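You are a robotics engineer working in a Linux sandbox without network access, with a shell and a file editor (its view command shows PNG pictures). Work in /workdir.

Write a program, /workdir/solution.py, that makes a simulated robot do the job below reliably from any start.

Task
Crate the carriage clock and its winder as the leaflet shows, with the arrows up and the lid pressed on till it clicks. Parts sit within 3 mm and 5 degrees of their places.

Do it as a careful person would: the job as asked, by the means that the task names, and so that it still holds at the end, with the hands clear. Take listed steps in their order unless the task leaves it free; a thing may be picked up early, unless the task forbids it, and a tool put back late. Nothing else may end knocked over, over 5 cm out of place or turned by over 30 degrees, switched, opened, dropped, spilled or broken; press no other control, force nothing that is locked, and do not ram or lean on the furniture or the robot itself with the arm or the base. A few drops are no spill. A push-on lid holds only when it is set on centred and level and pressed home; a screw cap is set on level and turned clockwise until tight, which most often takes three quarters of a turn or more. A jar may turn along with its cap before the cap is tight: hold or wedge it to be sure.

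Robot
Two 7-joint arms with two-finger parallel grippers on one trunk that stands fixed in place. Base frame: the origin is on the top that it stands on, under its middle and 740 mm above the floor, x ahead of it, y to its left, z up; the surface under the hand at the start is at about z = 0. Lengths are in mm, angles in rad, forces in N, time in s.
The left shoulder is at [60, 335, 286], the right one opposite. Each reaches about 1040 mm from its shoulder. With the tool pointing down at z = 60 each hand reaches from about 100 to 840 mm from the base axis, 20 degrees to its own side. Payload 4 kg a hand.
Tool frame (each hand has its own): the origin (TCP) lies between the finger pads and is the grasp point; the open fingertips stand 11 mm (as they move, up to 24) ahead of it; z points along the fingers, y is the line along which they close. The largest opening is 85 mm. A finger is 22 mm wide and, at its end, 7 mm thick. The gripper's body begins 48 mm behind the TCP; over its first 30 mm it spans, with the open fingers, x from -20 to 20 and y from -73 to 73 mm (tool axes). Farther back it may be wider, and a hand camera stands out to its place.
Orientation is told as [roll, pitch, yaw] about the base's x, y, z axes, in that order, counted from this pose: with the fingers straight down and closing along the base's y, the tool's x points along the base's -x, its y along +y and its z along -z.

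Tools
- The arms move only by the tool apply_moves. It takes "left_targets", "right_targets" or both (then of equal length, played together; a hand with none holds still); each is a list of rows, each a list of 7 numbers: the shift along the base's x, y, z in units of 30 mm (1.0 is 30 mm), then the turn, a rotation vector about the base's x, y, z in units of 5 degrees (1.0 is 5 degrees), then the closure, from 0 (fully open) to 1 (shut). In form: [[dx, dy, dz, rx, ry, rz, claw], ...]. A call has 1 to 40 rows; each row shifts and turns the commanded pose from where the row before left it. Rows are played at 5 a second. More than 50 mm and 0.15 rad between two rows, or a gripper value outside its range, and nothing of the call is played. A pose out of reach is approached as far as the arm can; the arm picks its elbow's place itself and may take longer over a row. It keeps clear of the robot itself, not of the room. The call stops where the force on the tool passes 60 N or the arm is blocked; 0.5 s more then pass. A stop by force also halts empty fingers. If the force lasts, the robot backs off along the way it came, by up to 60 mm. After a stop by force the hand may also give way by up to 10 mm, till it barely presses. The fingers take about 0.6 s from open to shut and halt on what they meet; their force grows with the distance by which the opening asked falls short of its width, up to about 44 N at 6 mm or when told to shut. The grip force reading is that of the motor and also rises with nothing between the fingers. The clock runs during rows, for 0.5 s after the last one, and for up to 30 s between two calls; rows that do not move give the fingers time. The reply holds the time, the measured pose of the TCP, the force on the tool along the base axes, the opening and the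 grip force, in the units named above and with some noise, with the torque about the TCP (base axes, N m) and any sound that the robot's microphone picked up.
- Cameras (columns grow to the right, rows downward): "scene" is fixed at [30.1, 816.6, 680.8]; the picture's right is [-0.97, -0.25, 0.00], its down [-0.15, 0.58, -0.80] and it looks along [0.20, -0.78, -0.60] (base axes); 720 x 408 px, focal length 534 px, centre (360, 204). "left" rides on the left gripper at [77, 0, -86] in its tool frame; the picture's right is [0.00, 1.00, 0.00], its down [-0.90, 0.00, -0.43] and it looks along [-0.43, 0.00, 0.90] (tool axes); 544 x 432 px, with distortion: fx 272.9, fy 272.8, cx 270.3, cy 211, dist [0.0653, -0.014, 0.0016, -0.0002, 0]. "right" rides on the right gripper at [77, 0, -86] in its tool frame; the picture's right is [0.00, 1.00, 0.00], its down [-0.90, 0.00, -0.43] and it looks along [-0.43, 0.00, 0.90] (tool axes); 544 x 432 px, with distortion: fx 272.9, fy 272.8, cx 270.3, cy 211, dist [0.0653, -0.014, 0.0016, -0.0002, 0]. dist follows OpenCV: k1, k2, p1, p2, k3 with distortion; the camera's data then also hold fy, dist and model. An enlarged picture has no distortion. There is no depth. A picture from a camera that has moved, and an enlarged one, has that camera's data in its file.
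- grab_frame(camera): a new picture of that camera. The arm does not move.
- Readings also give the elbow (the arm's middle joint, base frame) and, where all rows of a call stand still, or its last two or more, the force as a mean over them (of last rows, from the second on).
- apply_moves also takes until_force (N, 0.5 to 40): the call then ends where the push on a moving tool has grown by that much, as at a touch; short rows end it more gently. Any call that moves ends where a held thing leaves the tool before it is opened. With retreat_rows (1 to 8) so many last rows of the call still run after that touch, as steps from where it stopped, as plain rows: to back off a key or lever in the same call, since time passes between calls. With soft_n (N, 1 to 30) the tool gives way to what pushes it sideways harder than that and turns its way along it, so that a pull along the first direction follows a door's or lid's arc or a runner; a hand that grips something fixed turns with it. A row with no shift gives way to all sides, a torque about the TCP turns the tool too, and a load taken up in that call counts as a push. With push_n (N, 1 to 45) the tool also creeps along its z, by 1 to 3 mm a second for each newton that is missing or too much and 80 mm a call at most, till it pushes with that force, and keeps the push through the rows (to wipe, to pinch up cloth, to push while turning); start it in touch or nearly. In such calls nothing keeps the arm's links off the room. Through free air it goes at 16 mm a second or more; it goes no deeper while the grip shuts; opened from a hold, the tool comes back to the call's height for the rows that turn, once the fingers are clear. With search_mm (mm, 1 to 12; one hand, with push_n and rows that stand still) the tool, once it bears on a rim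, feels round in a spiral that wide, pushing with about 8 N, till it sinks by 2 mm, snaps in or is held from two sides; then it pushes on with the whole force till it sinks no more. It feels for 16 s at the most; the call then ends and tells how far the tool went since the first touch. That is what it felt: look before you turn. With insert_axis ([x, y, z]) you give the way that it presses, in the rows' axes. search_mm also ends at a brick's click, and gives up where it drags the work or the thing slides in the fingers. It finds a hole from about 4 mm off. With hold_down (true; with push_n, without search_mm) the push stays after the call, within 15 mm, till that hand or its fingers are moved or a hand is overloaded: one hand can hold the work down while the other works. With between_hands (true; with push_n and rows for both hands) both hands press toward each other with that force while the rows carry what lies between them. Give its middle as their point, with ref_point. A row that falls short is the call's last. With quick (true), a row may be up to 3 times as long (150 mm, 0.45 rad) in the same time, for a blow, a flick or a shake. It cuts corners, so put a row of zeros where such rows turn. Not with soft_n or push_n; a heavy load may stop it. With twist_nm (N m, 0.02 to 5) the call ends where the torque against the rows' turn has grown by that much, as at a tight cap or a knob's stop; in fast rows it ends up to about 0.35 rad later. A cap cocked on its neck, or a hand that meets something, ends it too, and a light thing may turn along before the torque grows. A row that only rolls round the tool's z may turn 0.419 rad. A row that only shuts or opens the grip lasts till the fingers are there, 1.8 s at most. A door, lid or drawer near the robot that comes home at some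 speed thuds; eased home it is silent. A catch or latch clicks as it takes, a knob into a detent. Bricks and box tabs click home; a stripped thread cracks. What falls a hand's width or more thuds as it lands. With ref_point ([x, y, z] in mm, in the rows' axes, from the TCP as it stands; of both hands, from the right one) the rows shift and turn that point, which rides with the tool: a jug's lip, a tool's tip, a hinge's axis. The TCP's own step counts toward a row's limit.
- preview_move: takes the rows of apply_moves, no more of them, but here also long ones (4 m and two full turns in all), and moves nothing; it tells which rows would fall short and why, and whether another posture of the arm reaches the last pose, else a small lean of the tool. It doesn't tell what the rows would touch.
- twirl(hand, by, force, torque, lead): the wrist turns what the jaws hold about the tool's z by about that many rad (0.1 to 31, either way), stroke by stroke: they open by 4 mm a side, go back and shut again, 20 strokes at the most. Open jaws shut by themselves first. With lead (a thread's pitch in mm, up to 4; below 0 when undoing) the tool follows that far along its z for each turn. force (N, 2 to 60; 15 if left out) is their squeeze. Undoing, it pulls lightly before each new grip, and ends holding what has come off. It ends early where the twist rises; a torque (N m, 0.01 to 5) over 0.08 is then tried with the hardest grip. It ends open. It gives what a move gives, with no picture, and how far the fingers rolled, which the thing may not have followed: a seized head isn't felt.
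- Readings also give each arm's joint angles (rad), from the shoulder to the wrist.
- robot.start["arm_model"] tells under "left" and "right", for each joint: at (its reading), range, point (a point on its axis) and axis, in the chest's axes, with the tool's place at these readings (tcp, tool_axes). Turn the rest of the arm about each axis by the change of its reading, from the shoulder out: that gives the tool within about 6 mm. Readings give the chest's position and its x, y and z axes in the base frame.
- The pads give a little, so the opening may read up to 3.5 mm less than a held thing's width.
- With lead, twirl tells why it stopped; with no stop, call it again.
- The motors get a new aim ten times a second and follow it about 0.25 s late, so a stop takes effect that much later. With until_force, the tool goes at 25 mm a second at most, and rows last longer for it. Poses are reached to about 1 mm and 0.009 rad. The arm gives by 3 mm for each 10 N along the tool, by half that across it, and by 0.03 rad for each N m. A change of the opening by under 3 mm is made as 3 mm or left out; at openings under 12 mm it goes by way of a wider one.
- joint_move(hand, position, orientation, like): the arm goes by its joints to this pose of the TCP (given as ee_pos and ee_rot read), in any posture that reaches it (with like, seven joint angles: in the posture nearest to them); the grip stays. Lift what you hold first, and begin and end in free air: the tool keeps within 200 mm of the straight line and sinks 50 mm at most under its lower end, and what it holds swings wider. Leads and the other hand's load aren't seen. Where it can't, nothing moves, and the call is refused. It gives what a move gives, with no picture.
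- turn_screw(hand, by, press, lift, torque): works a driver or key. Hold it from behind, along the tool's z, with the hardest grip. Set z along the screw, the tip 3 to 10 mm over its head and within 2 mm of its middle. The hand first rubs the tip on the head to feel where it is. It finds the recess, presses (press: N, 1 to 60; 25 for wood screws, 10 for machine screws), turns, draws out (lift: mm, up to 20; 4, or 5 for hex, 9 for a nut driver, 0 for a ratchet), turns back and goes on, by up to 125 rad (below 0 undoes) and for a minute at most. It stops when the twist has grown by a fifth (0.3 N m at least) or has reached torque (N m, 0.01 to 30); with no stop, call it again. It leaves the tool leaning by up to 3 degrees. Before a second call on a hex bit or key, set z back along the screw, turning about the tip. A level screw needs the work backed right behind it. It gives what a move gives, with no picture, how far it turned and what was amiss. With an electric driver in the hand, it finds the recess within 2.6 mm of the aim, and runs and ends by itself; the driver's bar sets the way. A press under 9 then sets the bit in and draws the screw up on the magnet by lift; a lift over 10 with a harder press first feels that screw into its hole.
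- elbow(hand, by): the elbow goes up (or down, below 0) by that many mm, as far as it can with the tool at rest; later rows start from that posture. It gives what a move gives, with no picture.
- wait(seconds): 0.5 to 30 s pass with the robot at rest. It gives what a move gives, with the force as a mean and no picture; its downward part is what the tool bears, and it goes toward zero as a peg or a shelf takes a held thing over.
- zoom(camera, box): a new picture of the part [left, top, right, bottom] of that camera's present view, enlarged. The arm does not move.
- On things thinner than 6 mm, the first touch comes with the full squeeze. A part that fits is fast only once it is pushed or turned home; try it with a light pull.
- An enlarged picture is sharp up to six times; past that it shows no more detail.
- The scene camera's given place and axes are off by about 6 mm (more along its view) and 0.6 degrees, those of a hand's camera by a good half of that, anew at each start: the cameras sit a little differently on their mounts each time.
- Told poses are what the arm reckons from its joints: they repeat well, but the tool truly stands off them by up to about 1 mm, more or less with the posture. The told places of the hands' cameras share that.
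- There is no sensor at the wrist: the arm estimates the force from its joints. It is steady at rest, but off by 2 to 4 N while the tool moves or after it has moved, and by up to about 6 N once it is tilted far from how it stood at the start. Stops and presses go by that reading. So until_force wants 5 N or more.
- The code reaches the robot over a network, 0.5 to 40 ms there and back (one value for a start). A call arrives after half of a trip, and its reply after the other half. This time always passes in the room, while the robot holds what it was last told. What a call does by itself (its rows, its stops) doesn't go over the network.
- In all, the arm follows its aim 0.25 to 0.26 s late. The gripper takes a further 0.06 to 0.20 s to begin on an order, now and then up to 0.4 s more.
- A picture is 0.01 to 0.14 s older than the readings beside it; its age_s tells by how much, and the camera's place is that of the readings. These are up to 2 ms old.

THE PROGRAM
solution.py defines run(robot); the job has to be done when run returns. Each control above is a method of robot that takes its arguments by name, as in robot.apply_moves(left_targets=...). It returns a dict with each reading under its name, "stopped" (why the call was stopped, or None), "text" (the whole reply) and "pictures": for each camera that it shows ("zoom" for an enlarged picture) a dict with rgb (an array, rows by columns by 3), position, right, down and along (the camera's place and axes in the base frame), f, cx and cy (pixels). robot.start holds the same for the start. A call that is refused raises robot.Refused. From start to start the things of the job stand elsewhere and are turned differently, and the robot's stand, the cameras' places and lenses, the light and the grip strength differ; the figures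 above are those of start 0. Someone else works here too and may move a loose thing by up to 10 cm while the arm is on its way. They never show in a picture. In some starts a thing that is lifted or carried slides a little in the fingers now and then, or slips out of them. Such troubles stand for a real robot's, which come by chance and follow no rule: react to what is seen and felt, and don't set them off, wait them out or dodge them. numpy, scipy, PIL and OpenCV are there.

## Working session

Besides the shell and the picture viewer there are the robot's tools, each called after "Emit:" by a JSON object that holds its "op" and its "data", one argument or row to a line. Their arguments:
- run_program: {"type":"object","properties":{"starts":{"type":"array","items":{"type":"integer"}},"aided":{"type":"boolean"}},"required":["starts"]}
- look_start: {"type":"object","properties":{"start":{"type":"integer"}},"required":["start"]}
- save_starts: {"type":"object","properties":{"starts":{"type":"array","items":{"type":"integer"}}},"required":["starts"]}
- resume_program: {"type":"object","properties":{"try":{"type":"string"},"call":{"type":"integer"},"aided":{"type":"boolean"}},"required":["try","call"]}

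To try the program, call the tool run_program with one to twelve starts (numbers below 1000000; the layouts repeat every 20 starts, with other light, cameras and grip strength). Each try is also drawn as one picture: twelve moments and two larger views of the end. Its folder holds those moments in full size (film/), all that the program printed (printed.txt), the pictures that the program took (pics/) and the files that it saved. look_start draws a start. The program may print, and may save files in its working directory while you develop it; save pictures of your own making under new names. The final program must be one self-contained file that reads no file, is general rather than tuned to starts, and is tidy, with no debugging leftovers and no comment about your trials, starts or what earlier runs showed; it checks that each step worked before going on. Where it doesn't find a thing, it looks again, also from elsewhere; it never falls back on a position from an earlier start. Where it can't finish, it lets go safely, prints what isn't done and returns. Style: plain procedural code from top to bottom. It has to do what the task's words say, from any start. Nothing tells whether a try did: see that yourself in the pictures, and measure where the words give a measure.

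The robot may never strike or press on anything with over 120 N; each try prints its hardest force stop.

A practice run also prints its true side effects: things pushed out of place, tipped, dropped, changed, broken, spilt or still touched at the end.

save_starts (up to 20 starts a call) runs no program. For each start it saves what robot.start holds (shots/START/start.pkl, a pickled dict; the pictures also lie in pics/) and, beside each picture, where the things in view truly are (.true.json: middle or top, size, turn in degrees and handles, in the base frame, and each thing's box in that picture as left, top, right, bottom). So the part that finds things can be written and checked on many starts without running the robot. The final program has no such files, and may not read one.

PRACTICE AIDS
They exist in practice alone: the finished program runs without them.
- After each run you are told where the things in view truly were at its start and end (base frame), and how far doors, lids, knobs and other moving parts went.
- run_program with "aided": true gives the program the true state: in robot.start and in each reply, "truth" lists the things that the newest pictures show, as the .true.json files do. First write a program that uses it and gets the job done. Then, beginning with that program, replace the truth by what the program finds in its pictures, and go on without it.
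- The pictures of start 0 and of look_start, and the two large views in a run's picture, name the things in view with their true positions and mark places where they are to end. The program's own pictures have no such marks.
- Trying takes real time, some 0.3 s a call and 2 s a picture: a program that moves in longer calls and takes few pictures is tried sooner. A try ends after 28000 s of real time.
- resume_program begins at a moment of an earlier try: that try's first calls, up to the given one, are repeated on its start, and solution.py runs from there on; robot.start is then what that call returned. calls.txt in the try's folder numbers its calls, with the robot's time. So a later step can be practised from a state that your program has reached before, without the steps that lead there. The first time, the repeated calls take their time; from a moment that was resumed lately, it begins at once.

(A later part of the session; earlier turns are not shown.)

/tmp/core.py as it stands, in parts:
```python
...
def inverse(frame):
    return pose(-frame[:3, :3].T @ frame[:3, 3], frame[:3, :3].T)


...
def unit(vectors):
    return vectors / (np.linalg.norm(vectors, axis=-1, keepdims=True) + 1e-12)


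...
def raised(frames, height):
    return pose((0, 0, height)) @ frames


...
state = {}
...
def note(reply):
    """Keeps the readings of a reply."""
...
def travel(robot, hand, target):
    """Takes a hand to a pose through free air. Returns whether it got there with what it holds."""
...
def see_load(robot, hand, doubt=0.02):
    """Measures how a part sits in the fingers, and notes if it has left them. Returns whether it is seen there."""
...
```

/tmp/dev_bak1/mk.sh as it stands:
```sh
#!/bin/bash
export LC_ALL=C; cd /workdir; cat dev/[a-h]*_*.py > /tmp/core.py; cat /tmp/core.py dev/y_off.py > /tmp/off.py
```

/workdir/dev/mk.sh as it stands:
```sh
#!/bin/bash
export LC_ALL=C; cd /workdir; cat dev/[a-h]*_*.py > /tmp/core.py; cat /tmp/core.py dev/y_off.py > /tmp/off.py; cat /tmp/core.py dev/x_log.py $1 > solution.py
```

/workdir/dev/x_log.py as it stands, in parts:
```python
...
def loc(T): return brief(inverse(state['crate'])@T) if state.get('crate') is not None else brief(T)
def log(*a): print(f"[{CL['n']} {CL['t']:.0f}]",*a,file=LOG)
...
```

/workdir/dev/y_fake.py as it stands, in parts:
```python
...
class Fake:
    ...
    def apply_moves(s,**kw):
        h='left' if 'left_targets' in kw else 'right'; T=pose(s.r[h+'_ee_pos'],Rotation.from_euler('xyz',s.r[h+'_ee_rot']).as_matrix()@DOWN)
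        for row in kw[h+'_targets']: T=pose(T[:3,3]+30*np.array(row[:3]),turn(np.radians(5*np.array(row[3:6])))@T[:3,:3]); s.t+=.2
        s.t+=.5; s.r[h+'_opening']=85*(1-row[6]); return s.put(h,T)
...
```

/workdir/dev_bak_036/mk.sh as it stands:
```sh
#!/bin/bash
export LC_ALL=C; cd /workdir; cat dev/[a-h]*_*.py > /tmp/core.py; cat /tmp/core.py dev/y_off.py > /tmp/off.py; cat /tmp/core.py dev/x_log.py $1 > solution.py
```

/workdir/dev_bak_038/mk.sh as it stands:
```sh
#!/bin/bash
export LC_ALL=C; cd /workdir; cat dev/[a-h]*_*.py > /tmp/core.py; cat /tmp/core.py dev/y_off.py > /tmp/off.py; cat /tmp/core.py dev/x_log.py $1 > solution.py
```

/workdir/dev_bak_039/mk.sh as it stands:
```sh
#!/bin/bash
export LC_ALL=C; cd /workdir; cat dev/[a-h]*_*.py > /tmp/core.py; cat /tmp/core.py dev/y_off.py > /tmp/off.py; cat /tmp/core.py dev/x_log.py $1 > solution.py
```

View /tmp/m2.png

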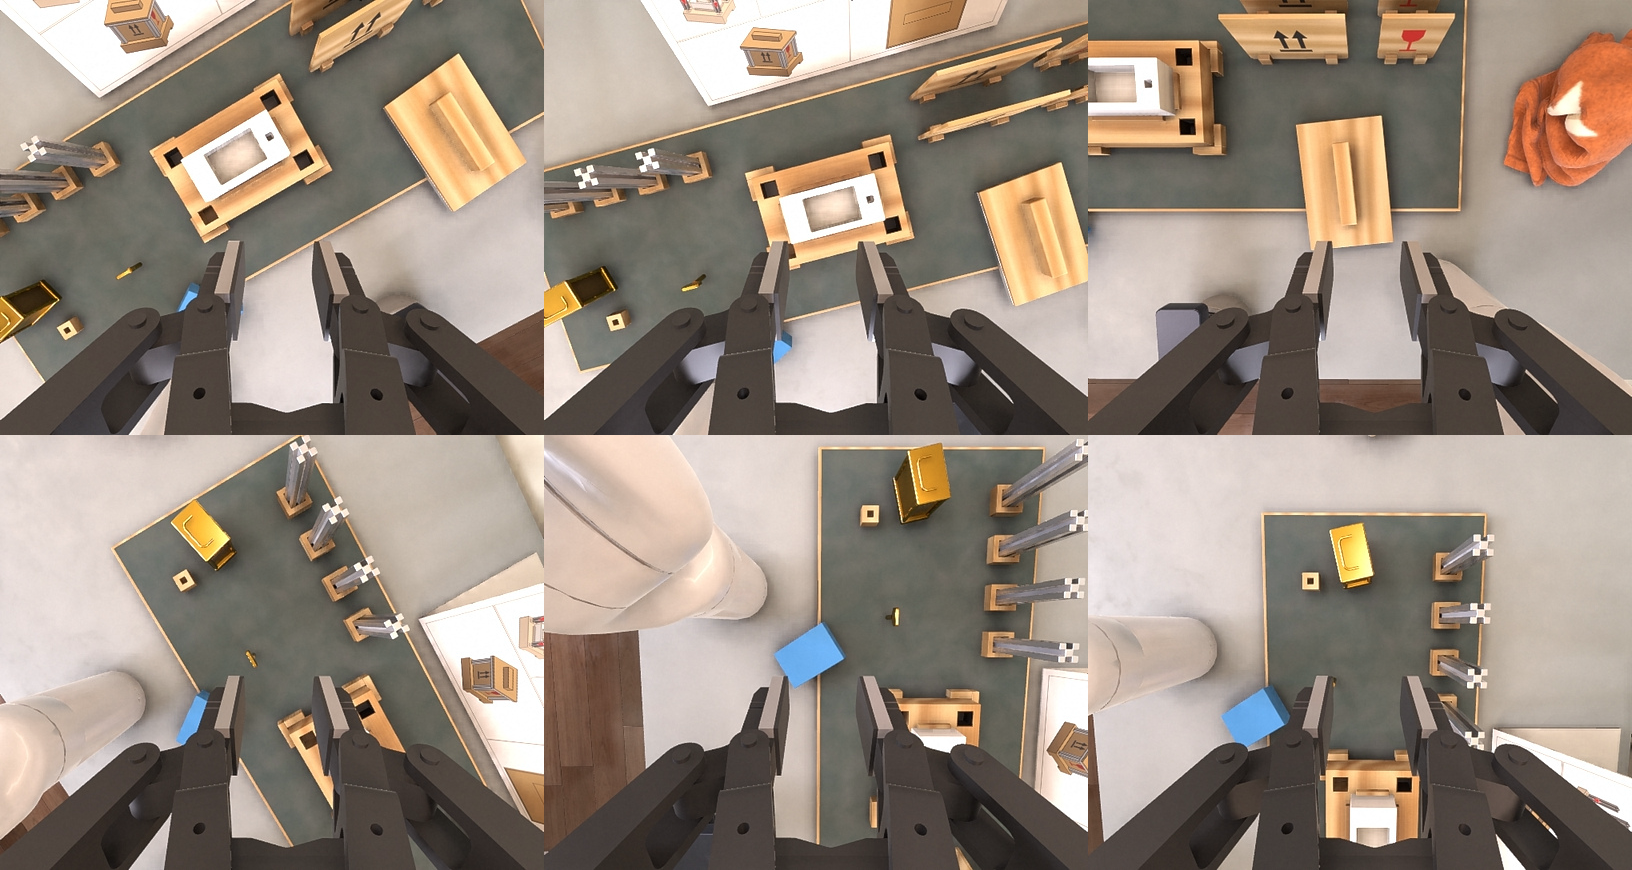

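View /tmp/m1.png

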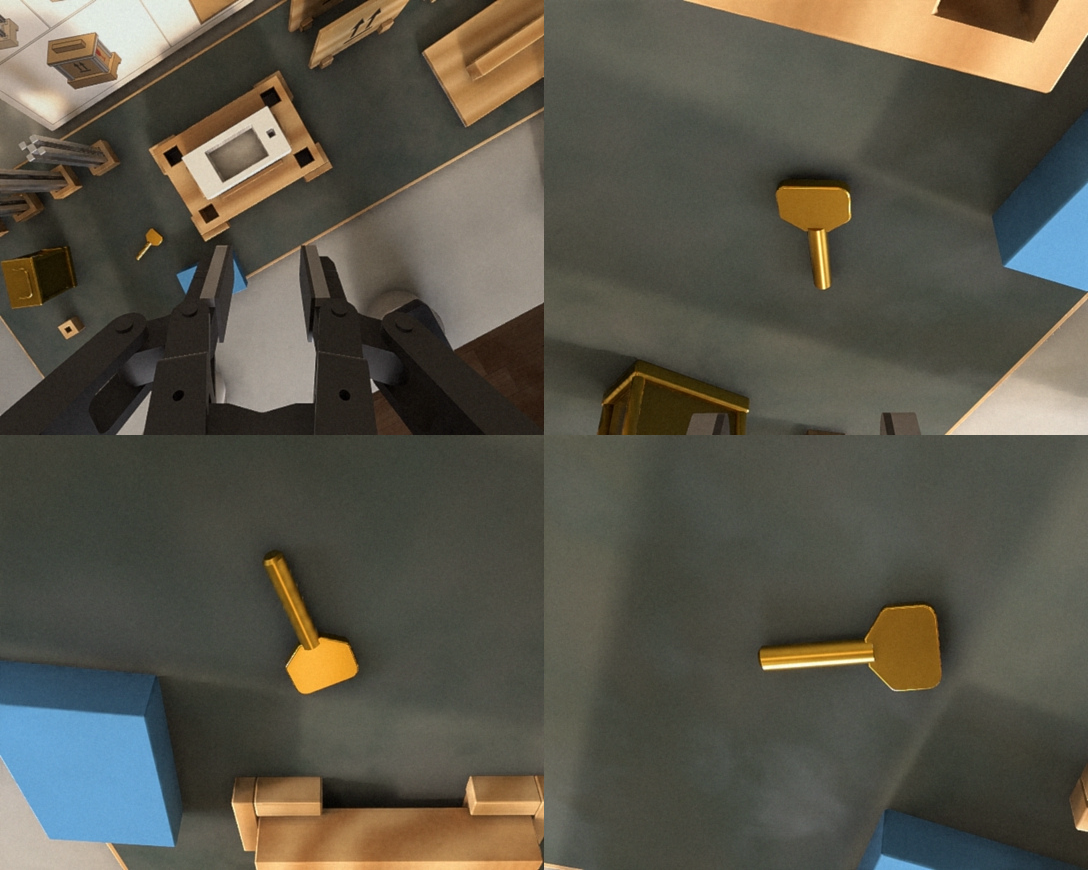

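```bash
cd /workdir; cat > /tmp/drop3.py <<'E'


DROP={'winder':2}; ONLY=('foam bed','winder')
_br=bring
def bring(robot,hand,frame):
    arm=state[hand]; name=arm['load']
    if DROP.get(name,0)>0 and np.linalg.norm((frame-state['crate'])[:2,3])<150:
        DROP[name]-=1; rng=np.random.default_rng(int(robot.start['pictures']['scene']['rgb'].sum())+DROP[name])
        P=state['parts'][name]; mid=P.copy(); w=rng.uniform(0.05,0.45); mid[:3,3]=(1-w)*P[:3,3]+w*frame[:3,3]
        for up in (15,35,60,90):
            if travel(robot,hand,raised(mid,up)@inverse(arm['grip'])): break
        c=arm['closure']; o=max(0.,1-(arm['width']+7)/85); d=unit((frame-mid)[:3,3]*(1,1,0))*rng.uniform(2,7)/30; z=[d[0],d[1],0.02,0,0,0]
        log('DROP',name,loc(state['parts'][name]))
        note(robot.apply_moves(**{hand+'_targets':[z+[c],z+[o],z+[o],z+[o]]}))
        note(robot.apply_moves(**{hand+'_targets':[[0]*6+[c]]}))
        CL['res'].append('!'); see_load(robot,hand); return False
    return _br(robot,hand,frame)
_install=install
def install(robot,name):
    if name not in ONLY: return True
    if not _install(robot,name): CL['res'].append('GAVEUP-'+name)
    return True
E
bash dev/mk.sh /tmp/drop3.py
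```

```text
(no output)
```

Emit:
{"op": "run_program", "data": {
  "starts": [160,161,164,165,168,170,172,175],
  "aided": true
}}

```text
start 160: the program ran to its end; ended at 315 s after 166 calls; force stops 0; side effects: none; picture: runs/042_start160/film.png
truly, at the start (base frame, mm): foam bed middle [290.0, 240.0, 29.0], turned -90.0 degrees; carriage clock middle [430.0, 413.0, 50.0], turned 91.0 degrees; clock winder middle [200.0, 375.0, 43.0], turned -90.0 degrees; foam cap middle [152.0, 8.0, 26.0], turned 36.0 degrees; corner post middle [385.0, 200.0, 78.0], turned -90.0 degrees; corner post middle [385.0, 265.0, 78.0], turned -90.0 degrees; corner post middle [385.0, 330.0, 78.0], turned -90.0 degrees; corner post middle [385.0, 395.0, 78.0], turned -90.0 degrees; long panel middle [400.0, -180.0, 61.0], turned -90.0 degrees; short panel middle [400.0, -325.0, 61.0], turned -90.0 degrees; long panel middle [345.0, -180.0, 61.0], turned -90.0 degrees; short panel middle [345.0, -325.0, 61.0], turned -90.0 degrees; crate lid middle [225.0, -333.0, 31.0], turned -139.0 degrees; crate base middle [285.0, 30.0, 37.0], turned -90.0 degrees; crate job board middle [285.0, 30.0, 15.0], turned -90.0 degrees; crate leaflet middle [561.0, 32.0, 133.0], turned -92.0 degrees
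truly, at the end (base frame, mm): foam bed middle [285.0, 30.0, 69.0], turned -90.0 degrees; carriage clock middle [430.0, 413.0, 50.0], turned 91.0 degrees; clock winder middle [236.0, 292.0, 17.0], turned -134.0 degrees; foam cap middle [152.0, 8.0, 26.0], turned 36.0 degrees; corner post middle [385.0, 200.0, 78.0], turned -90.0 degrees; corner post middle [385.0, 265.0, 78.0], turned -90.0 degrees; corner post middle [385.0, 330.0, 78.0], turned -90.0 degrees; corner post middle [385.0, 395.0, 78.0], turned -90.0 degrees; long panel middle [400.0, -180.0, 61.0], turned -90.0 degrees; short panel middle [400.0, -325.0, 61.0], turned -90.0 degrees; long panel middle [345.0, -180.0, 61.0], turned -90.0 degrees; short panel middle [345.0, -325.0, 61.0], turned -90.0 degrees; crate lid middle [225.0, -333.0, 31.0], turned -139.0 degrees; orange t-shirt middle [271.0, -571.0, 32.0], its own corners (two of the hem, then the upper outer ends) [[186.0, -585.0, 2.0], [263.0, -567.0, 1.0], [319.0, -669.0, 1.0], [214.0, -497.0, 1.0]], the middle of its top edge [361.0, -599.0, 2.0], 20% lying open; towel middle [272.0, 686.0, 21.0], its own corners [[236.0, 659.0, 3.0], [322.0, 581.0, 3.0], [301.0, 842.0, 5.0], [138.0, 687.0, 4.0]], 30% lying open
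The clock is crated and the lid is on.
bed:p ! winder:l winder:s winder:l winder:a winder:s winder:l winder:a winder:s winder:a winder:s GAVEUP-winder t 315 pics 59 cpu 15

start 161: the program ran to its end; ended at 193 s after 139 calls; force stops 0; side effects: none; picture: runs/042_start161/film.png
truly, at the start (base frame, mm): foam bed middle [306.0, -12.0, 29.0], turned -125.0 degrees; carriage clock middle [431.0, 213.0, 50.0], turned -34.0 degrees; clock winder middle [250.0, 125.0, 43.0], turned -90.0 degrees; foam cap middle [148.0, -35.0, 20.0], turned -34.0 degrees; corner post middle [435.0, -50.0, 78.0], turned -90.0 degrees; corner post middle [435.0, 15.0, 78.0], turned -90.0 degrees; corner post middle [435.0, 80.0, 78.0], turned -90.0 degrees; corner post middle [435.0, 145.0, 78.0], turned -90.0 degrees; long panel middle [450.0, -430.0, 61.0], turned -90.0 degrees; short panel middle [450.0, -575.0, 61.0], turned -90.0 degrees; long panel middle [395.0, -430.0, 61.0], turned -90.0 degrees; short panel middle [395.0, -575.0, 61.0], turned -90.0 degrees; crate lid middle [218.0, -487.0, 31.0], turned 48.0 degrees; crate base middle [335.0, -220.0, 37.0], turned -90.0 degrees; crate job board middle [335.0, -220.0, 15.0], turned -90.0 degrees; crate leaflet middle [614.0, -219.0, 133.0], turned -89.0 degrees
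truly, at the end (base frame, mm): foam bed middle [335.0, -220.0, 69.0], turned -90.0 degrees; carriage clock middle [431.0, 213.0, 50.0], turned -34.0 degrees; clock winder middle [336.0, -267.0, 89.0], turned -90.0 degrees; foam cap middle [148.0, -35.0, 20.0], turned -34.0 degrees; corner post middle [435.0, -50.0, 78.0], turned -90.0 degrees; corner post middle [435.0, 15.0, 78.0], turned -90.0 degrees; corner post middle [435.0, 80.0, 78.0], turned -90.0 degrees; corner post middle [435.0, 145.0, 78.0], turned -90.0 degrees; long panel middle [450.0, -430.0, 61.0], turned -90.0 degrees; short panel middle [450.0, -575.0, 61.0], turned -90.0 degrees; long panel middle [395.0, -430.0, 61.0], turned -90.0 degrees; short panel middle [395.0, -575.0, 61.0], turned -90.0 degrees; crate lid middle [218.0, -487.0, 31.0], turned 48.0 degrees; towel middle [322.0, 436.0, 21.0], its own corners [[286.0, 409.0, 3.0], [372.0, 331.0, 3.0], [351.0, 592.0, 5.0], [188.0, 437.0, 4.0]], 30% lying open; orange t-shirt middle [321.0, -821.0, 32.0], its own corners (two of the hem, then the upper outer ends) [[236.0, -835.0, 2.0], [313.0, -817.0, 1.0], [369.0, -919.0, 1.0], [264.0, -747.0, 1.0]], the middle of its top edge [411.0, -849.0, 2.0], 20% lying open
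The clock is crated and the lid is on.
bed:p ! winder:l ! winder:l winder:p t 193 pics 44 cpu 9

start 164: the program ran to its end; ended at 262 s after 167 calls; force stops 0; side effects: none; picture: runs/042_start164/film.png
truly, at the start (base frame, mm): foam bed middle [340.0, 290.0, 29.0], turned -90.0 degrees; carriage clock middle [334.0, 393.0, 50.0], turned 157.0 degrees; foam cap middle [208.0, 203.0, 26.0], turned -97.0 degrees; corner post middle [435.0, 250.0, 78.0], turned -90.0 degrees; corner post middle [435.0, 315.0, 78.0], turned -90.0 degrees; corner post middle [435.0, 380.0, 78.0], turned -90.0 degrees; corner post middle [435.0, 445.0, 78.0], turned -90.0 degrees; long panel middle [450.0, -130.0, 61.0], turned -90.0 degrees; short panel middle [450.0, -275.0, 61.0], turned -90.0 degrees; long panel middle [395.0, -130.0, 61.0], turned -90.0 degrees; short panel middle [395.0, -275.0, 61.0], turned -90.0 degrees; crate lid middle [281.0, -294.0, 31.0], turned -86.0 degrees; crate base middle [335.0, 80.0, 37.0], turned -90.0 degrees; crate job board middle [335.0, 80.0, 15.0], turned -90.0 degrees; crate leaflet middle [608.0, 88.0, 133.0], turned -89.0 degrees
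truly, at the end (base frame, mm): foam bed middle [335.0, 80.0, 69.0], turned -90.0 degrees; carriage clock middle [334.0, 393.0, 50.0], turned 157.0 degrees; clock winder middle [318.0, 190.0, 17.0], turned -113.0 degrees; foam cap middle [208.0, 203.0, 26.0], turned -97.0 degrees; corner post middle [435.0, 250.0, 78.0], turned -90.0 degrees; corner post middle [435.0, 315.0, 78.0], turned -90.0 degrees; corner post middle [435.0, 380.0, 78.0], turned -90.0 degrees; corner post middle [435.0, 445.0, 78.0], turned -90.0 degrees; long panel middle [450.0, -130.0, 61.0], turned -90.0 degrees; short panel middle [450.0, -275.0, 61.0], turned -90.0 degrees; long panel middle [395.0, -130.0, 61.0], turned -90.0 degrees; short panel middle [395.0, -275.0, 61.0], turned -90.0 degrees; crate lid middle [281.0, -294.0, 31.0], turned -86.0 degrees; orange t-shirt middle [321.0, -520.0, 32.0], its own corners (two of the hem, then the upper outer ends) [[236.0, -535.0, 2.0], [313.0, -517.0, 1.0], [369.0, -619.0, 1.0], [264.0, -447.0, 1.0]], the middle of its top edge [411.0, -548.0, 2.0], 20% lying open; towel middle [322.0, 736.0, 21.0], its own corners [[286.0, 709.0, 3.0], [371.0, 631.0, 3.0], [350.0, 893.0, 5.0], [188.0, 737.0, 4.0]], 30% lying open
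The clock is crated and the lid is on.
bed:p ! winder:l ! winder:l winder:s winder:s winder:s winder:s winder:s winder:s winder:s winder:s GAVEUP-winder t 262 pics 56 cpu 16

start 165: the program ran to its end; ended at 289 s after 168 calls; force stops 0; side effects: none; picture: runs/042_start165/film.png
truly, at the start (base frame, mm): foam bed middle [273.0, 256.0, 29.0], turned 50.0 degrees; carriage clock middle [329.0, 538.0, 20.0], turned -13.0 degrees; clock winder middle [200.0, 375.0, 43.0], turned -90.0 degrees; corner post middle [385.0, 200.0, 78.0], turned -90.0 degrees; corner post middle [385.0, 265.0, 78.0], turned -90.0 degrees; corner post middle [385.0, 330.0, 78.0], turned -90.0 degrees; corner post middle [385.0, 395.0, 78.0], turned -90.0 degrees; long panel middle [400.0, -180.0, 61.0], turned -90.0 degrees; short panel middle [400.0, -325.0, 61.0], turned -90.0 degrees; long panel middle [345.0, -180.0, 61.0], turned -90.0 degrees; short panel middle [345.0, -325.0, 61.0], turned -90.0 degrees; crate lid middle [214.0, -331.0, 31.0], turned -64.0 degrees; crate base middle [285.0, 30.0, 37.0], turned -90.0 degrees; crate job board middle [285.0, 30.0, 15.0], turned -90.0 degrees; crate leaflet middle [556.0, 33.0, 133.0], turned -91.0 degrees
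truly, at the end (base frame, mm): foam bed middle [285.0, 31.0, 69.0], turned -90.0 degrees; carriage clock middle [329.0, 538.0, 20.0], turned -13.0 degrees; clock winder middle [309.0, 271.0, 17.0], turned -119.0 degrees; corner post middle [385.0, 200.0, 78.0], turned -90.0 degrees; corner post middle [385.0, 265.0, 78.0], turned -90.0 degrees; corner post middle [385.0, 330.0, 78.0], turned -90.0 degrees; corner post middle [385.0, 395.0, 78.0], turned -90.0 degrees; long panel middle [400.0, -180.0, 61.0], turned -90.0 degrees; short panel middle [400.0, -325.0, 61.0], turned -90.0 degrees; long panel middle [345.0, -180.0, 61.0], turned -90.0 degrees; short panel middle [345.0, -325.0, 61.0], turned -90.0 degrees; crate lid middle [214.0, -331.0, 31.0], turned -64.0 degrees; orange t-shirt middle [271.0, -570.0, 32.0], its own corners (two of the hem, then the upper outer ends) [[186.0, -585.0, 2.0], [263.0, -567.0, 1.0], [319.0, -669.0, 1.0], [214.0, -497.0, 1.0]], the middle of its top edge [361.0, -598.0, 2.0], 20% lying open; towel middle [272.0, 686.0, 21.0], its own corners [[236.0, 659.0, 3.0], [321.0, 583.0, 3.0], [300.0, 843.0, 5.0], [138.0, 687.0, 4.0]], 29% lying open
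The clock is crated and the lid is on.
bed:p ! winder:l winder:l winder:s winder:s winder:s winder:s winder:s winder:s winder:s winder:s GAVEUP-winder t 289 pics 54 cpu 21

start 168: the program ran to its end; ended at 235 s after 145 calls; force stops 0; side effects: none; picture: runs/042_start168/film.png
truly, at the start (base frame, mm): foam bed middle [329.0, 259.0, 29.0], turned 93.0 degrees; carriage clock middle [307.0, 450.0, 50.0], turned 103.0 degrees; clock winder middle [250.0, 425.0, 43.0], turned -90.0 degrees; foam cap middle [169.0, 233.0, 23.0], turned -146.0 degrees; corner post middle [435.0, 250.0, 78.0], turned -90.0 degrees; corner post middle [435.0, 315.0, 78.0], turned -90.0 degrees; corner post middle [435.0, 380.0, 78.0], turned -90.0 degrees; corner post middle [435.0, 445.0, 78.0], turned -90.0 degrees; long panel middle [450.0, -130.0, 61.0], turned -90.0 degrees; short panel middle [450.0, -275.0, 61.0], turned -90.0 degrees; long panel middle [395.0, -130.0, 61.0], turned -90.0 degrees; short panel middle [395.0, -275.0, 61.0], turned -90.0 degrees; crate lid middle [219.0, -193.0, 31.0], turned -174.0 degrees; crate leaflet middle [614.0, 3.0, 133.0], turned -90.0 degrees; crate base middle [335.0, 80.0, 37.0], turned -90.0 degrees; crate job board middle [335.0, 80.0, 15.0], turned -90.0 degrees
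truly, at the end (base frame, mm): foam bed middle [335.0, 80.0, 69.0], turned -90.0 degrees; carriage clock middle [307.0, 450.0, 50.0], turned 103.0 degrees; clock winder middle [334.0, 33.0, 89.0], turned -90.0 degrees; foam cap middle [169.0, 233.0, 23.0], turned -147.0 degrees; corner post middle [435.0, 250.0, 78.0], turned -90.0 degrees; corner post middle [435.0, 315.0, 78.0], turned -90.0 degrees; corner post middle [435.0, 380.0, 78.0], turned -90.0 degrees; corner post middle [435.0, 445.0, 78.0], turned -90.0 degrees; long panel middle [450.0, -130.0, 61.0], turned -90.0 degrees; short panel middle [450.0, -275.0, 61.0], turned -90.0 degrees; long panel middle [395.0, -130.0, 61.0], turned -90.0 degrees; short panel middle [395.0, -275.0, 61.0], turned -90.0 degrees; crate lid middle [219.0, -193.0, 31.0], turned -174.0 degrees; orange t-shirt middle [321.0, -521.0, 32.0], its own corners (two of the hem, then the upper outer ends) [[236.0, -535.0, 2.0], [313.0, -517.0, 1.0], [369.0, -619.0, 1.0], [264.0, -447.0, 1.0]], the middle of its top edge [411.0, -549.0, 2.0], 20% lying open; towel middle [322.0, 736.0, 21.0], its own corners [[286.0, 709.0, 3.0], [372.0, 631.0, 3.0], [351.0, 892.0, 5.0], [188.0, 737.0, 4.0]], 30% lying open
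The clock is crated and the lid is on.
bed:p ! winder:l ! winder:l winder:p t 235 pics 45 cpu 9

start 170: the program ran to its end; ended at 190 s after 135 calls; force stops 0; side effects: none; picture: runs/042_start170/film.png
truly, at the start (base frame, mm): foam bed middle [360.0, 407.0, 29.0], turned 110.0 degrees; carriage clock middle [386.0, 520.0, 50.0], turned 104.0 degrees; clock winder middle [250.0, 525.0, 43.0], turned -90.0 degrees; foam cap middle [192.0, 369.0, 26.0], turned -102.0 degrees; corner post middle [435.0, 350.0, 78.0], turned -90.0 degrees; corner post middle [435.0, 415.0, 78.0], turned -90.0 degrees; corner post middle [435.0, 480.0, 78.0], turned -90.0 degrees; corner post middle [435.0, 545.0, 78.0], turned -90.0 degrees; long panel middle [450.0, -30.0, 61.0], turned -90.0 degrees; short panel middle [450.0, -175.0, 61.0], turned -90.0 degrees; long panel middle [395.0, -30.0, 61.0], turned -90.0 degrees; short panel middle [395.0, -175.0, 61.0], turned -90.0 degrees; crate lid middle [215.0, -144.0, 31.0], turned 48.0 degrees; crate base middle [335.0, 180.0, 37.0], turned -90.0 degrees; crate job board middle [335.0, 180.0, 15.0], turned -90.0 degrees; crate leaflet middle [615.0, 180.0, 133.0], turned -90.0 degrees
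truly, at the end (base frame, mm): foam bed middle [336.0, 180.0, 69.0], turned -90.0 degrees; carriage clock middle [386.0, 520.0, 50.0], turned 104.0 degrees; clock winder middle [337.0, 133.0, 89.0], turned -90.0 degrees; foam cap middle [192.0, 369.0, 26.0], turned -102.0 degrees; corner post middle [435.0, 350.0, 78.0], turned -90.0 degrees; corner post middle [435.0, 415.0, 78.0], turned -90.0 degrees; corner post middle [435.0, 480.0, 78.0], turned -90.0 degrees; corner post middle [435.0, 545.0, 78.0], turned -90.0 degrees; long panel middle [450.0, -30.0, 61.0], turned -90.0 degrees; short panel middle [450.0, -175.0, 61.0], turned -90.0 degrees; long panel middle [395.0, -30.0, 61.0], turned -90.0 degrees; short panel middle [395.0, -175.0, 61.0], turned -90.0 degrees; crate lid middle [215.0, -144.0, 31.0], turned 48.0 degrees; orange t-shirt middle [321.0, -421.0, 32.0], its own corners (two of the hem, then the upper outer ends) [[236.0, -435.0, 2.0], [313.0, -417.0, 1.0], [369.0, -519.0, 1.0], [264.0, -347.0, 1.0]], the middle of its top edge [411.0, -449.0, 2.0], 20% lying open; towel middle [322.0, 836.0, 21.0], its own corners [[286.0, 809.0, 3.0], [372.0, 731.0, 3.0], [351.0, 992.0, 5.0], [188.0, 837.0, 4.0]], 30% lying open
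The clock is crated and the lid is on.
bed:p ! winder:l ! winder:l winder:p t 190 pics 43 cpu 9

start 172: the program ran to its end; ended at 397 s after 203 calls; force stops 0; side effects: none; picture: runs/042_start172/film.png
truly, at the start (base frame, mm): foam bed middle [329.0, 155.0, 29.0], turned 150.0 degrees; carriage clock middle [389.0, 397.0, 50.0], turned 5.0 degrees; clock winder middle [250.0, 325.0, 43.0], turned -90.0 degrees; foam cap middle [184.0, 188.0, 26.0], turned 16.0 degrees; corner post middle [435.0, 150.0, 78.0], turned -90.0 degrees; corner post middle [435.0, 215.0, 78.0], turned -90.0 degrees; corner post middle [435.0, 280.0, 78.0], turned -90.0 degrees; corner post middle [435.0, 345.0, 78.0], turned -90.0 degrees; long panel middle [450.0, -230.0, 61.0], turned -90.0 degrees; short panel middle [450.0, -375.0, 61.0], turned -90.0 degrees; long panel middle [395.0, -230.0, 61.0], turned -90.0 degrees; short panel middle [395.0, -375.0, 61.0], turned -90.0 degrees; crate lid middle [268.0, -306.0, 31.0], turned -168.0 degrees; crate base middle [335.0, -20.0, 37.0], turned -90.0 degrees; crate leaflet middle [615.0, -20.0, 133.0], turned -90.0 degrees; crate job board middle [335.0, -20.0, 15.0], turned -90.0 degrees
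truly, at the end (base frame, mm): foam bed middle [335.0, -20.0, 69.0], turned -90.0 degrees; carriage clock middle [389.0, 397.0, 50.0], turned 5.0 degrees; clock winder middle [306.0, 364.0, 17.0], turned -53.0 degrees; foam cap middle [184.0, 188.0, 26.0], turned 16.0 degrees; corner post middle [435.0, 150.0, 78.0], turned -90.0 degrees; corner post middle [435.0, 215.0, 78.0], turned -90.0 degrees; corner post middle [435.0, 280.0, 78.0], turned -90.0 degrees; corner post middle [435.0, 345.0, 78.0], turned -90.0 degrees; long panel middle [450.0, -230.0, 61.0], turned -90.0 degrees; short panel middle [450.0, -375.0, 61.0], turned -90.0 degrees; long panel middle [395.0, -230.0, 61.0], turned -90.0 degrees; short panel middle [395.0, -375.0, 61.0], turned -90.0 degrees; crate lid middle [268.0, -306.0, 31.0], turned -168.0 degrees; orange t-shirt middle [321.0, -621.0, 32.0], its own corners (two of the hem, then the upper outer ends) [[236.0, -635.0, 2.0], [313.0, -617.0, 1.0], [369.0, -719.0, 1.0], [264.0, -547.0, 1.0]], the middle of its top edge [411.0, -649.0, 2.0], 20% lying open; towel middle [322.0, 636.0, 21.0], its own corners [[286.0, 609.0, 3.0], [372.0, 531.0, 3.0], [351.0, 792.0, 5.0], [188.0, 637.0, 4.0]], 30% lying open
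The clock is crated and the lid is on.
bed:p ! winder:l winder:l winder:s winder:s winder:s winder:s winder:s winder:l winder:s winder:s GAVEUP-winder t 398 pics 72 cpu 23

start 175: the program ran to its end; ended at 185 s after 141 calls; force stops 0; side effects: none; picture: runs/042_start175/film.png
truly, at the start (base frame, mm): foam bed middle [340.0, -110.0, 29.0], turned -90.0 degrees; carriage clock middle [305.0, 4.0, 50.0], turned 21.0 degrees; clock winder middle [250.0, 25.0, 43.0], turned -90.0 degrees; foam cap middle [142.0, -122.0, 19.0], turned 175.0 degrees; corner post middle [435.0, -150.0, 78.0], turned -90.0 degrees; corner post middle [435.0, -85.0, 78.0], turned -90.0 degrees; corner post middle [435.0, -20.0, 78.0], turned -90.0 degrees; corner post middle [435.0, 45.0, 78.0], turned -90.0 degrees; long panel middle [450.0, -530.0, 61.0], turned -90.0 degrees; short panel middle [450.0, -675.0, 61.0], turned -90.0 degrees; long panel middle [395.0, -530.0, 61.0], turned -90.0 degrees; short panel middle [395.0, -675.0, 61.0], turned -90.0 degrees; crate lid middle [195.0, -577.0, 31.0], turned 75.0 degrees; orange t-shirt middle [321.0, -921.0, 32.0], its own corners (two of the hem, then the upper outer ends) [[236.0, -935.0, 2.0], [313.0, -917.0, 1.0], [369.0, -1019.0, 1.0], [264.0, -847.0, 1.0]], the middle of its top edge [411.0, -949.0, 2.0], 20% lying open; crate leaflet middle [606.0, -300.0, 133.0], turned -89.0 degrees; crate base middle [335.0, -320.0, 37.0], turned -90.0 degrees
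truly, at the end (base frame, mm): foam bed middle [335.0, -320.0, 69.0], turned -90.0 degrees; carriage clock middle [305.0, 4.0, 50.0], turned 21.0 degrees; clock winder middle [336.0, -368.0, 89.0], turned -90.0 degrees; foam cap middle [142.0, -122.0, 19.0], turned 175.0 degrees; corner post middle [435.0, -150.0, 78.0], turned -90.0 degrees; corner post middle [435.0, -85.0, 78.0], turned -90.0 degrees; corner post middle [435.0, -20.0, 78.0], turned -90.0 degrees; corner post middle [435.0, 45.0, 78.0], turned -90.0 degrees; long panel middle [450.0, -530.0, 61.0], turned -90.0 degrees; short panel middle [450.0, -675.0, 61.0], turned -90.0 degrees; long panel middle [395.0, -530.0, 61.0], turned -90.0 degrees; short panel middle [395.0, -675.0, 61.0], turned -90.0 degrees; crate lid middle [195.0, -577.0, 31.0], turned 75.0 degrees; towel middle [322.0, 336.0, 21.0], its own corners [[286.0, 309.0, 3.0], [372.0, 231.0, 3.0], [351.0, 492.0, 5.0], [188.0, 337.0, 4.0]], 30% lying open; crate base middle [335.0, -320.0, 37.0], turned -90.0 degrees; crate job board middle [335.0, -320.0, 15.0], turned -90.0 degrees
The clock is crated and the lid is on.
bed:p ! winder:l ! winder:l winder:p t 185 pics 45 cpu 9
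```

```bash
cd /workdir; for s in 161 168 170 175; do dev/lg 042_start$s "DROP winder" 60 | grep "plan w" | cut -c1-120; done;  for s in 160 164 165 172; do echo "== $s"; dev/lg 042_start$s "DROP winder" 60 | cut -c1-150 | grep -v "inspect -> \|move_part\|see_site" | head -19; done
```

```text
[80 114] plan winder n 61 final True right w 24 o 46.0 slant 0/0 goal [47 -0 89 0 0 180.] 
[106 152] plan winder n 70 final True right w 24 o 46.0 slant 0/0 goal [47 -0 89 0 0 0.] 
[82 141] plan winder n 40 final True right w 24 o 46.0 slant 0/0 goal [47 0 89 0 0 0.] 
[114 196] plan winder n 56 final True right w 24 o 46.0 slant 1/0 goal [47 0 89 0 0 0.] 
[75 118] plan winder n 30 final True left w 24 o 46.0 slant 0/0 goal [47 0 89 0 0 0.] 
[101 150] plan winder n 8 final True left w 24 o 46.0 slant 15/15 goal [47 0 89 0 0 0.] 
[84 119] plan winder n 22 final True right w 24 o 46.0 slant 0/0 goal [47 0 89 0 0 0.] 
[110 149] plan winder n 18 final True right w 24 o 46.0 slant 0/0 goal [47 0 89 0 0 0.] 
== 160
[81 121] DROP winder [-288.61 -74.3 108.32 -0.84 0.63 0.02]
[89 129] refit #14 inspect v[26, 27] UNSEEN sup [0.05, 0.11, 0.08, 0.12] n 229 d [0 0.] [-263.4 -68.9 39.2 -1 0.5 0.1] 
[93 135] search (24, 7, 50) v[28, 29] 0.48 [-262.14 -48.56 18.61 87.68 3.54 134.27] 
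[93 135] plan winder n 2 final True left w 24 o 46.0 slant 43/46 goal [47 0 89 0 0 0.] 
[97 148] joint l [38.7 6.1 167.1] F [0.8, 0.1, 0.7] o 46.0 STOP ['the left upper arm leant on something, up to 42 N', 'stopped (left hand): the arm wa
[97 148] travel FAILED 
[98 149] joint l [37.4 2.2 162.8] F [1.4, -1.5, -1.6] o 46.0 STOP ['the left upper arm leant on something, up to 61 N', 'hardest press of base, trunk 
[98 149] travel FAILED 
[99 154] joint l [-147.1 17.3 197.4] F [1.7, -1.0, 0.2] o 46.0 ['the left upper arm leant on something, up to 37 N', 'hardest press of base, trunk or 
[100 159] joint l [-236.3 -33.7 133.2] F [0.7, 0.3, -0.5] o 46.0 ['hardest press of base, trunk or arm so far: 57 N']
[102 163] joint l [-221.8 -35 131.9] F [-1.2, -0.3, -0.5] o 46.0 ['hardest press of base, trunk or arm so far: 57 N']
[103 163] refit #19 inspect v[30, 31] sup [0.67, 0.83, 0.79, 0.82] n 223 d [2 3.5] [-261.4 -49.1 16.8 87.2 5.9 136.8] 
[103 163] plan winder n 1 final True right w 24 o 46.0 slant 42/46 goal [47 0 89 0 0 0.] 
[104 169] joint l [-525.1 -136.9 278.1] F [1.5, -1.1, 1.0] o 46.0 ['hardest press of base, trunk or arm so far: 57 N']
[105 170] apply r [586 -139.5 277.9] F [-0.1, -0.1, -0.7] o 46.4 ['hardest press of base, trunk or arm so far: 57 N']
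[106 172] joint r [513.5 -24 276.9] F [-0.4, -0.3, -0.8] o 46.4 ['hardest press of base, trunk or arm so far: 57 N']
[107 174] joint r [392.3 19.2 277.7] F [0.7, -1.2, -0.8] o 46.4 ['hardest press of base, trunk or arm so far: 57 N']
[108 177] joint r [112.7 -79.8 220.9] F [-0.5, -1.4, -1.3] o 46.4 ['hardest press of base, trunk or arm so far: 57 N']
[109 179] joint r [46.4 23.6 153.4] F [-1.2, 0.5, -0.4] o 46.4 ['hardest press of base, trunk or arm so far: 57 N']
== 164
[72 103] DROP winder [-224.41 -59.45 115.04 -0.84 0.95 0.14]
[80 112] refit #14 inspect v[24, 25] UNSEEN sup [0.07, 0.42, 0.49, 0.68] n 233 d [0 0.] [-200 -54.3 39.2 -0.8 0.9 0.2] 
[84 118] search (24, 7, 50) v[26, 27] 0.53 [-218.05 -58 40.26 0.05 -5.04 1.64] 
[84 118] plan winder n 40 final True right w 24 o 46.0 slant 5/0 goal [47 0 89 0 0 0.] 
[93 133] refit #20 see_part v[31] sup [0.44, 0.99] n 94 d [2.4 4.9] [-215.9 -57.7 39.3 0.8 -0.5 0.1] 
[99 138] refit #21 see_part v[32] sup [0.99] n 113 d [0.4 0.4] [-216.1 -57.4 39.1 0.8 -0.1 0.] 
[103 144] refit #22 see_load v[33] sup [0.95] n 105 d [0.8 1.4] [-217.3 -58.8 83.8 0.6 1.2 -0.4] 
[103 144] pick -> True 
[104 145] DROP winder [-130.27 -38.83 112.75 0.6 1.22 -0.36]
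[113 157] refit #23 inspect v[34, 35] UNSEEN sup [0.08, 0.15, 0.29, 0.27] n 225 d [0 0.] [-120 -36.2 39.3 0.6 1.2 -0.4] 
[117 168] search (24, 7, 50) v[36, 37] 0.28 [-277.08 3.81 31.86 123.19 -9.47 -92.74] 
[117 168] plan winder n 0 final False 
[121 179] refit #27 inspect v[38, 39] UNSEEN sup [0.27, 0.41, 0.43, 0.67] n 207 d [0 0.] [-277.1 3.8 31.9 123.2 -9.5 -92.7] 
[124 181] search (24, 7, 50) v[40, 41] 0.00 [-308.41 20.28 21.83 80.96 -4.62 58.86] 
[126 184] search (24, 7, 50) v[42] 0.45 [-118.63 -21.08 40.95 -15.5 -8.36 59.65] 
[131 196] search (24, 7, 50) v[43, 44] 0.33 [-109.9 -17.18 20.44 88.81 -4.18 158.86] 
[131 196] plan winder n 0 final False 
[136 206] refit #32 inspect v[45, 46] sup [0.63, 0.73, 0.74, 0.74] n 171 d [2.7 2.4] [-109.9 -17 17.7 87.9 -6.4 158.9] 
[136 206] plan winder n 0 final False 
== 165
[83 138] DROP winder [-292.97 -73.09 107.31 -0.54 -0.55 -0.16]
[91 146] refit #15 inspect v[28, 29] UNSEEN sup [0.04, 0.06, 0.17, 0.2] n 227 d [0 0.] [-271.9 -68.8 39.2 -0.5 -0.6 -0.2] 
[95 152] search (24, 7, 50) v[30, 31] 0.56 [-275.64 -43.55 17.91 87.35 -7.55 153.02] 
[95 152] plan winder n 1 final False right w 24 o 46.0 slant 28/30 goal [-280 -100 17.5 90 0 134.96] 
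[103 173] refit #22 see_part v[32] sup [0.75, 0.76, 0.78, 0.98] n 62 d [4 3.8] [-275.9 -44.9 14.2 86.7 -4.4 155.] 
[107 177] refit #23 see_part v[33] UNSEEN sup [0.0, 0.0, 0.0, 0.0] n 96 d [0 0.] [-275.9 -44.9 14.2 86.7 -4.4 155.] 
[108 178] pick -> False 
[118 195] refit #27 inspect v[34, 35] UNSEEN sup [0.0, 0.0, 0.0, 0.05] n 232 d [0 0.] [-275.9 -44.9 14.2 86.7 -4.4 155.] 
[126 212] search (24, 7, 50) v[36, 37] 0.21 [-240.17 25.05 18.02 88.34 3.45 151.54] 
[128 214] search (24, 7, 50) v[38] 0.43 [-240.9 24.2 20.76 81.52 -0.53 148.04] 
[133 230] search (24, 7, 50) v[39, 40] 0.44 [-241.07 24.22 18.82 88.65 6.01 150.36] 
[133 230] plan winder n 0 final False 
[138 240] refit #32 inspect v[41, 42] sup [0.52, 0.74, 0.73, 0.73] n 188 d [4.5 3.6] [-241.3 23.5 14.4 86 8.4 149.5] 
[138 240] plan winder n 0 final False 
[142 246] refit #35 inspect v[43, 44] sup [0.79, 0.72, 0.72, 0.73] n 188 d [0.3 0.4] [-241.1 23.3 14.5 85.8 8.4 149.9] 
[142 246] plan winder n 0 final False 
[147 254] refit #39 inspect v[45, 46] sup [0.8, 0.74, 0.72, 0.68] n 188 d [0.5 0.1] [-241 23.5 14.9 85.9 8.4 149.8] 
[147 254] plan winder n 0 final False 
[152 261] refit #43 inspect v[47, 48] sup [0.81, 0.74, 0.74, 0.74] n 188 d [0.3 0.2] [-240.9 23.8 14.8 85.8 8.5 149.9] 
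== 172
[73 123] DROP winder [-309.39 -75.9 107.98 -0.33 0.01 -0.2]
[81 138] refit #15 inspect v[24, 25] UNSEEN sup [0.08, 0.11, 0.24, 0.29] n 232 d [0 0.] [-294.7 -72.4 39 -0.3 -0 -0.2] 
[87 150] search (24, 7, 50) v[26, 27] 0.51 [-298.39 -44.31 18.61 90.2 7.45 151.17] 
[87 150] plan winder n 12 final False right w 24 o 46.0 slant 7/0 goal [-320 -0 17.5 90 0 89.77] 
[94 165] refit #19 see_part v[28] sup [0.87, 0.8, 0.72] n 122 d [0.8 0.1] [-298.3 -44.2 17.9 90.3 7.5 151.1] 
[100 170] refit #22 see_part v[29] UNSEEN sup [0.0, 0.0, 0.0, 0.0] n 122 d [0 0.] [-298.3 -44.2 17.9 90.3 7.5 151.1] 
[101 171] pick -> False 
[105 182] refit #26 inspect v[30, 31] UNSEEN sup [0.0, 0.0, 0.01, 0.16] n 198 d [0 0.] [-298.3 -44.2 17.9 90.3 7.5 151.1] 
[109 193] search (24, 7, 50) v[32, 33] 0.36 [-381.72 -24.29 19.06 87.98 5.78 -150.56] 
[109 193] plan winder n 0 final False 
[117 214] refit #30 inspect v[34, 35] UNSEEN sup [0.54, 0.67, 0.65, 0.63] n 212 d [0 0.] [-381.7 -24.3 19.1 88 5.8 -150.6] 
[120 220] search (24, 7, 50) v[36, 37] 0.00 [-381.15 -23.94 18.64 88 4.32 -150.57] 
[122 224] search (24, 7, 50) v[38] 0.50 [-381.66 -23.98 20.52 84.26 5.09 -151.14] 
[127 231] search (24, 7, 50) v[39, 40] 0.45 [-381.65 -24.24 17.89 88.43 -1.01 -152.37] 
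[127 231] plan winder n 0 final False 
[131 244] refit #34 inspect v[41, 42] UNSEEN sup [0.5, 0.67, 0.68, 0.68] n 218 d [0 0.] [-381.6 -24.2 17.9 88.4 -1 -152.4] 
[135 250] search (24, 7, 50) v[43, 44] 0.25 [-380.85 -23.56 17.62 89.21 1.3 -149.91] 
[137 254] search (24, 7, 50) v[45] 0.65 [-381.58 -24.02 20.06 85.35 5.09 -151.93] 
[142 261] search (24, 7, 50) v[46, 47] 0.45 [-381.53 -24.18 17.89 88.64 -1.42 -152.45] 
```

```bash
cd /workdir; ls; ls dev; wc -l dev/[a-h]*_*.py; cat dev/mk.sh
```

```text
dev
dev_bak_036
dev_bak_038
dev_bak_039
pics
runs
shots
solution.py
start0
a_head.py
b_geom.py
c_parts.py
d_arm.py
e_edges.py
ef_find.py
f_look.py
g_plan.py
h_work.py
lg
lib0.py
mk.sh
mont.py
odd
ortho.py
survey.pkl
vs
x_exp.py
x_exp2.py
x_log.py
x_res.py
x_util.py
y_fake.py
y_off.py
y_sim.py
   19 dev/a_head.py
  104 dev/b_geom.py
  198 dev/c_parts.py
  264 dev/d_arm.py
  131 dev/e_edges.py
   99 dev/ef_find.py
  229 dev/f_look.py
  109 dev/g_plan.py
  317 dev/h_work.py
 1470 total
#!/bin/bash
export LC_ALL=C; cd /workdir; cat dev/[a-h]*_*.py > /tmp/core.py; cat /tmp/core.py dev/y_off.py > /tmp/off.py; cat /tmp/core.py dev/x_log.py $1 > solution.py
```

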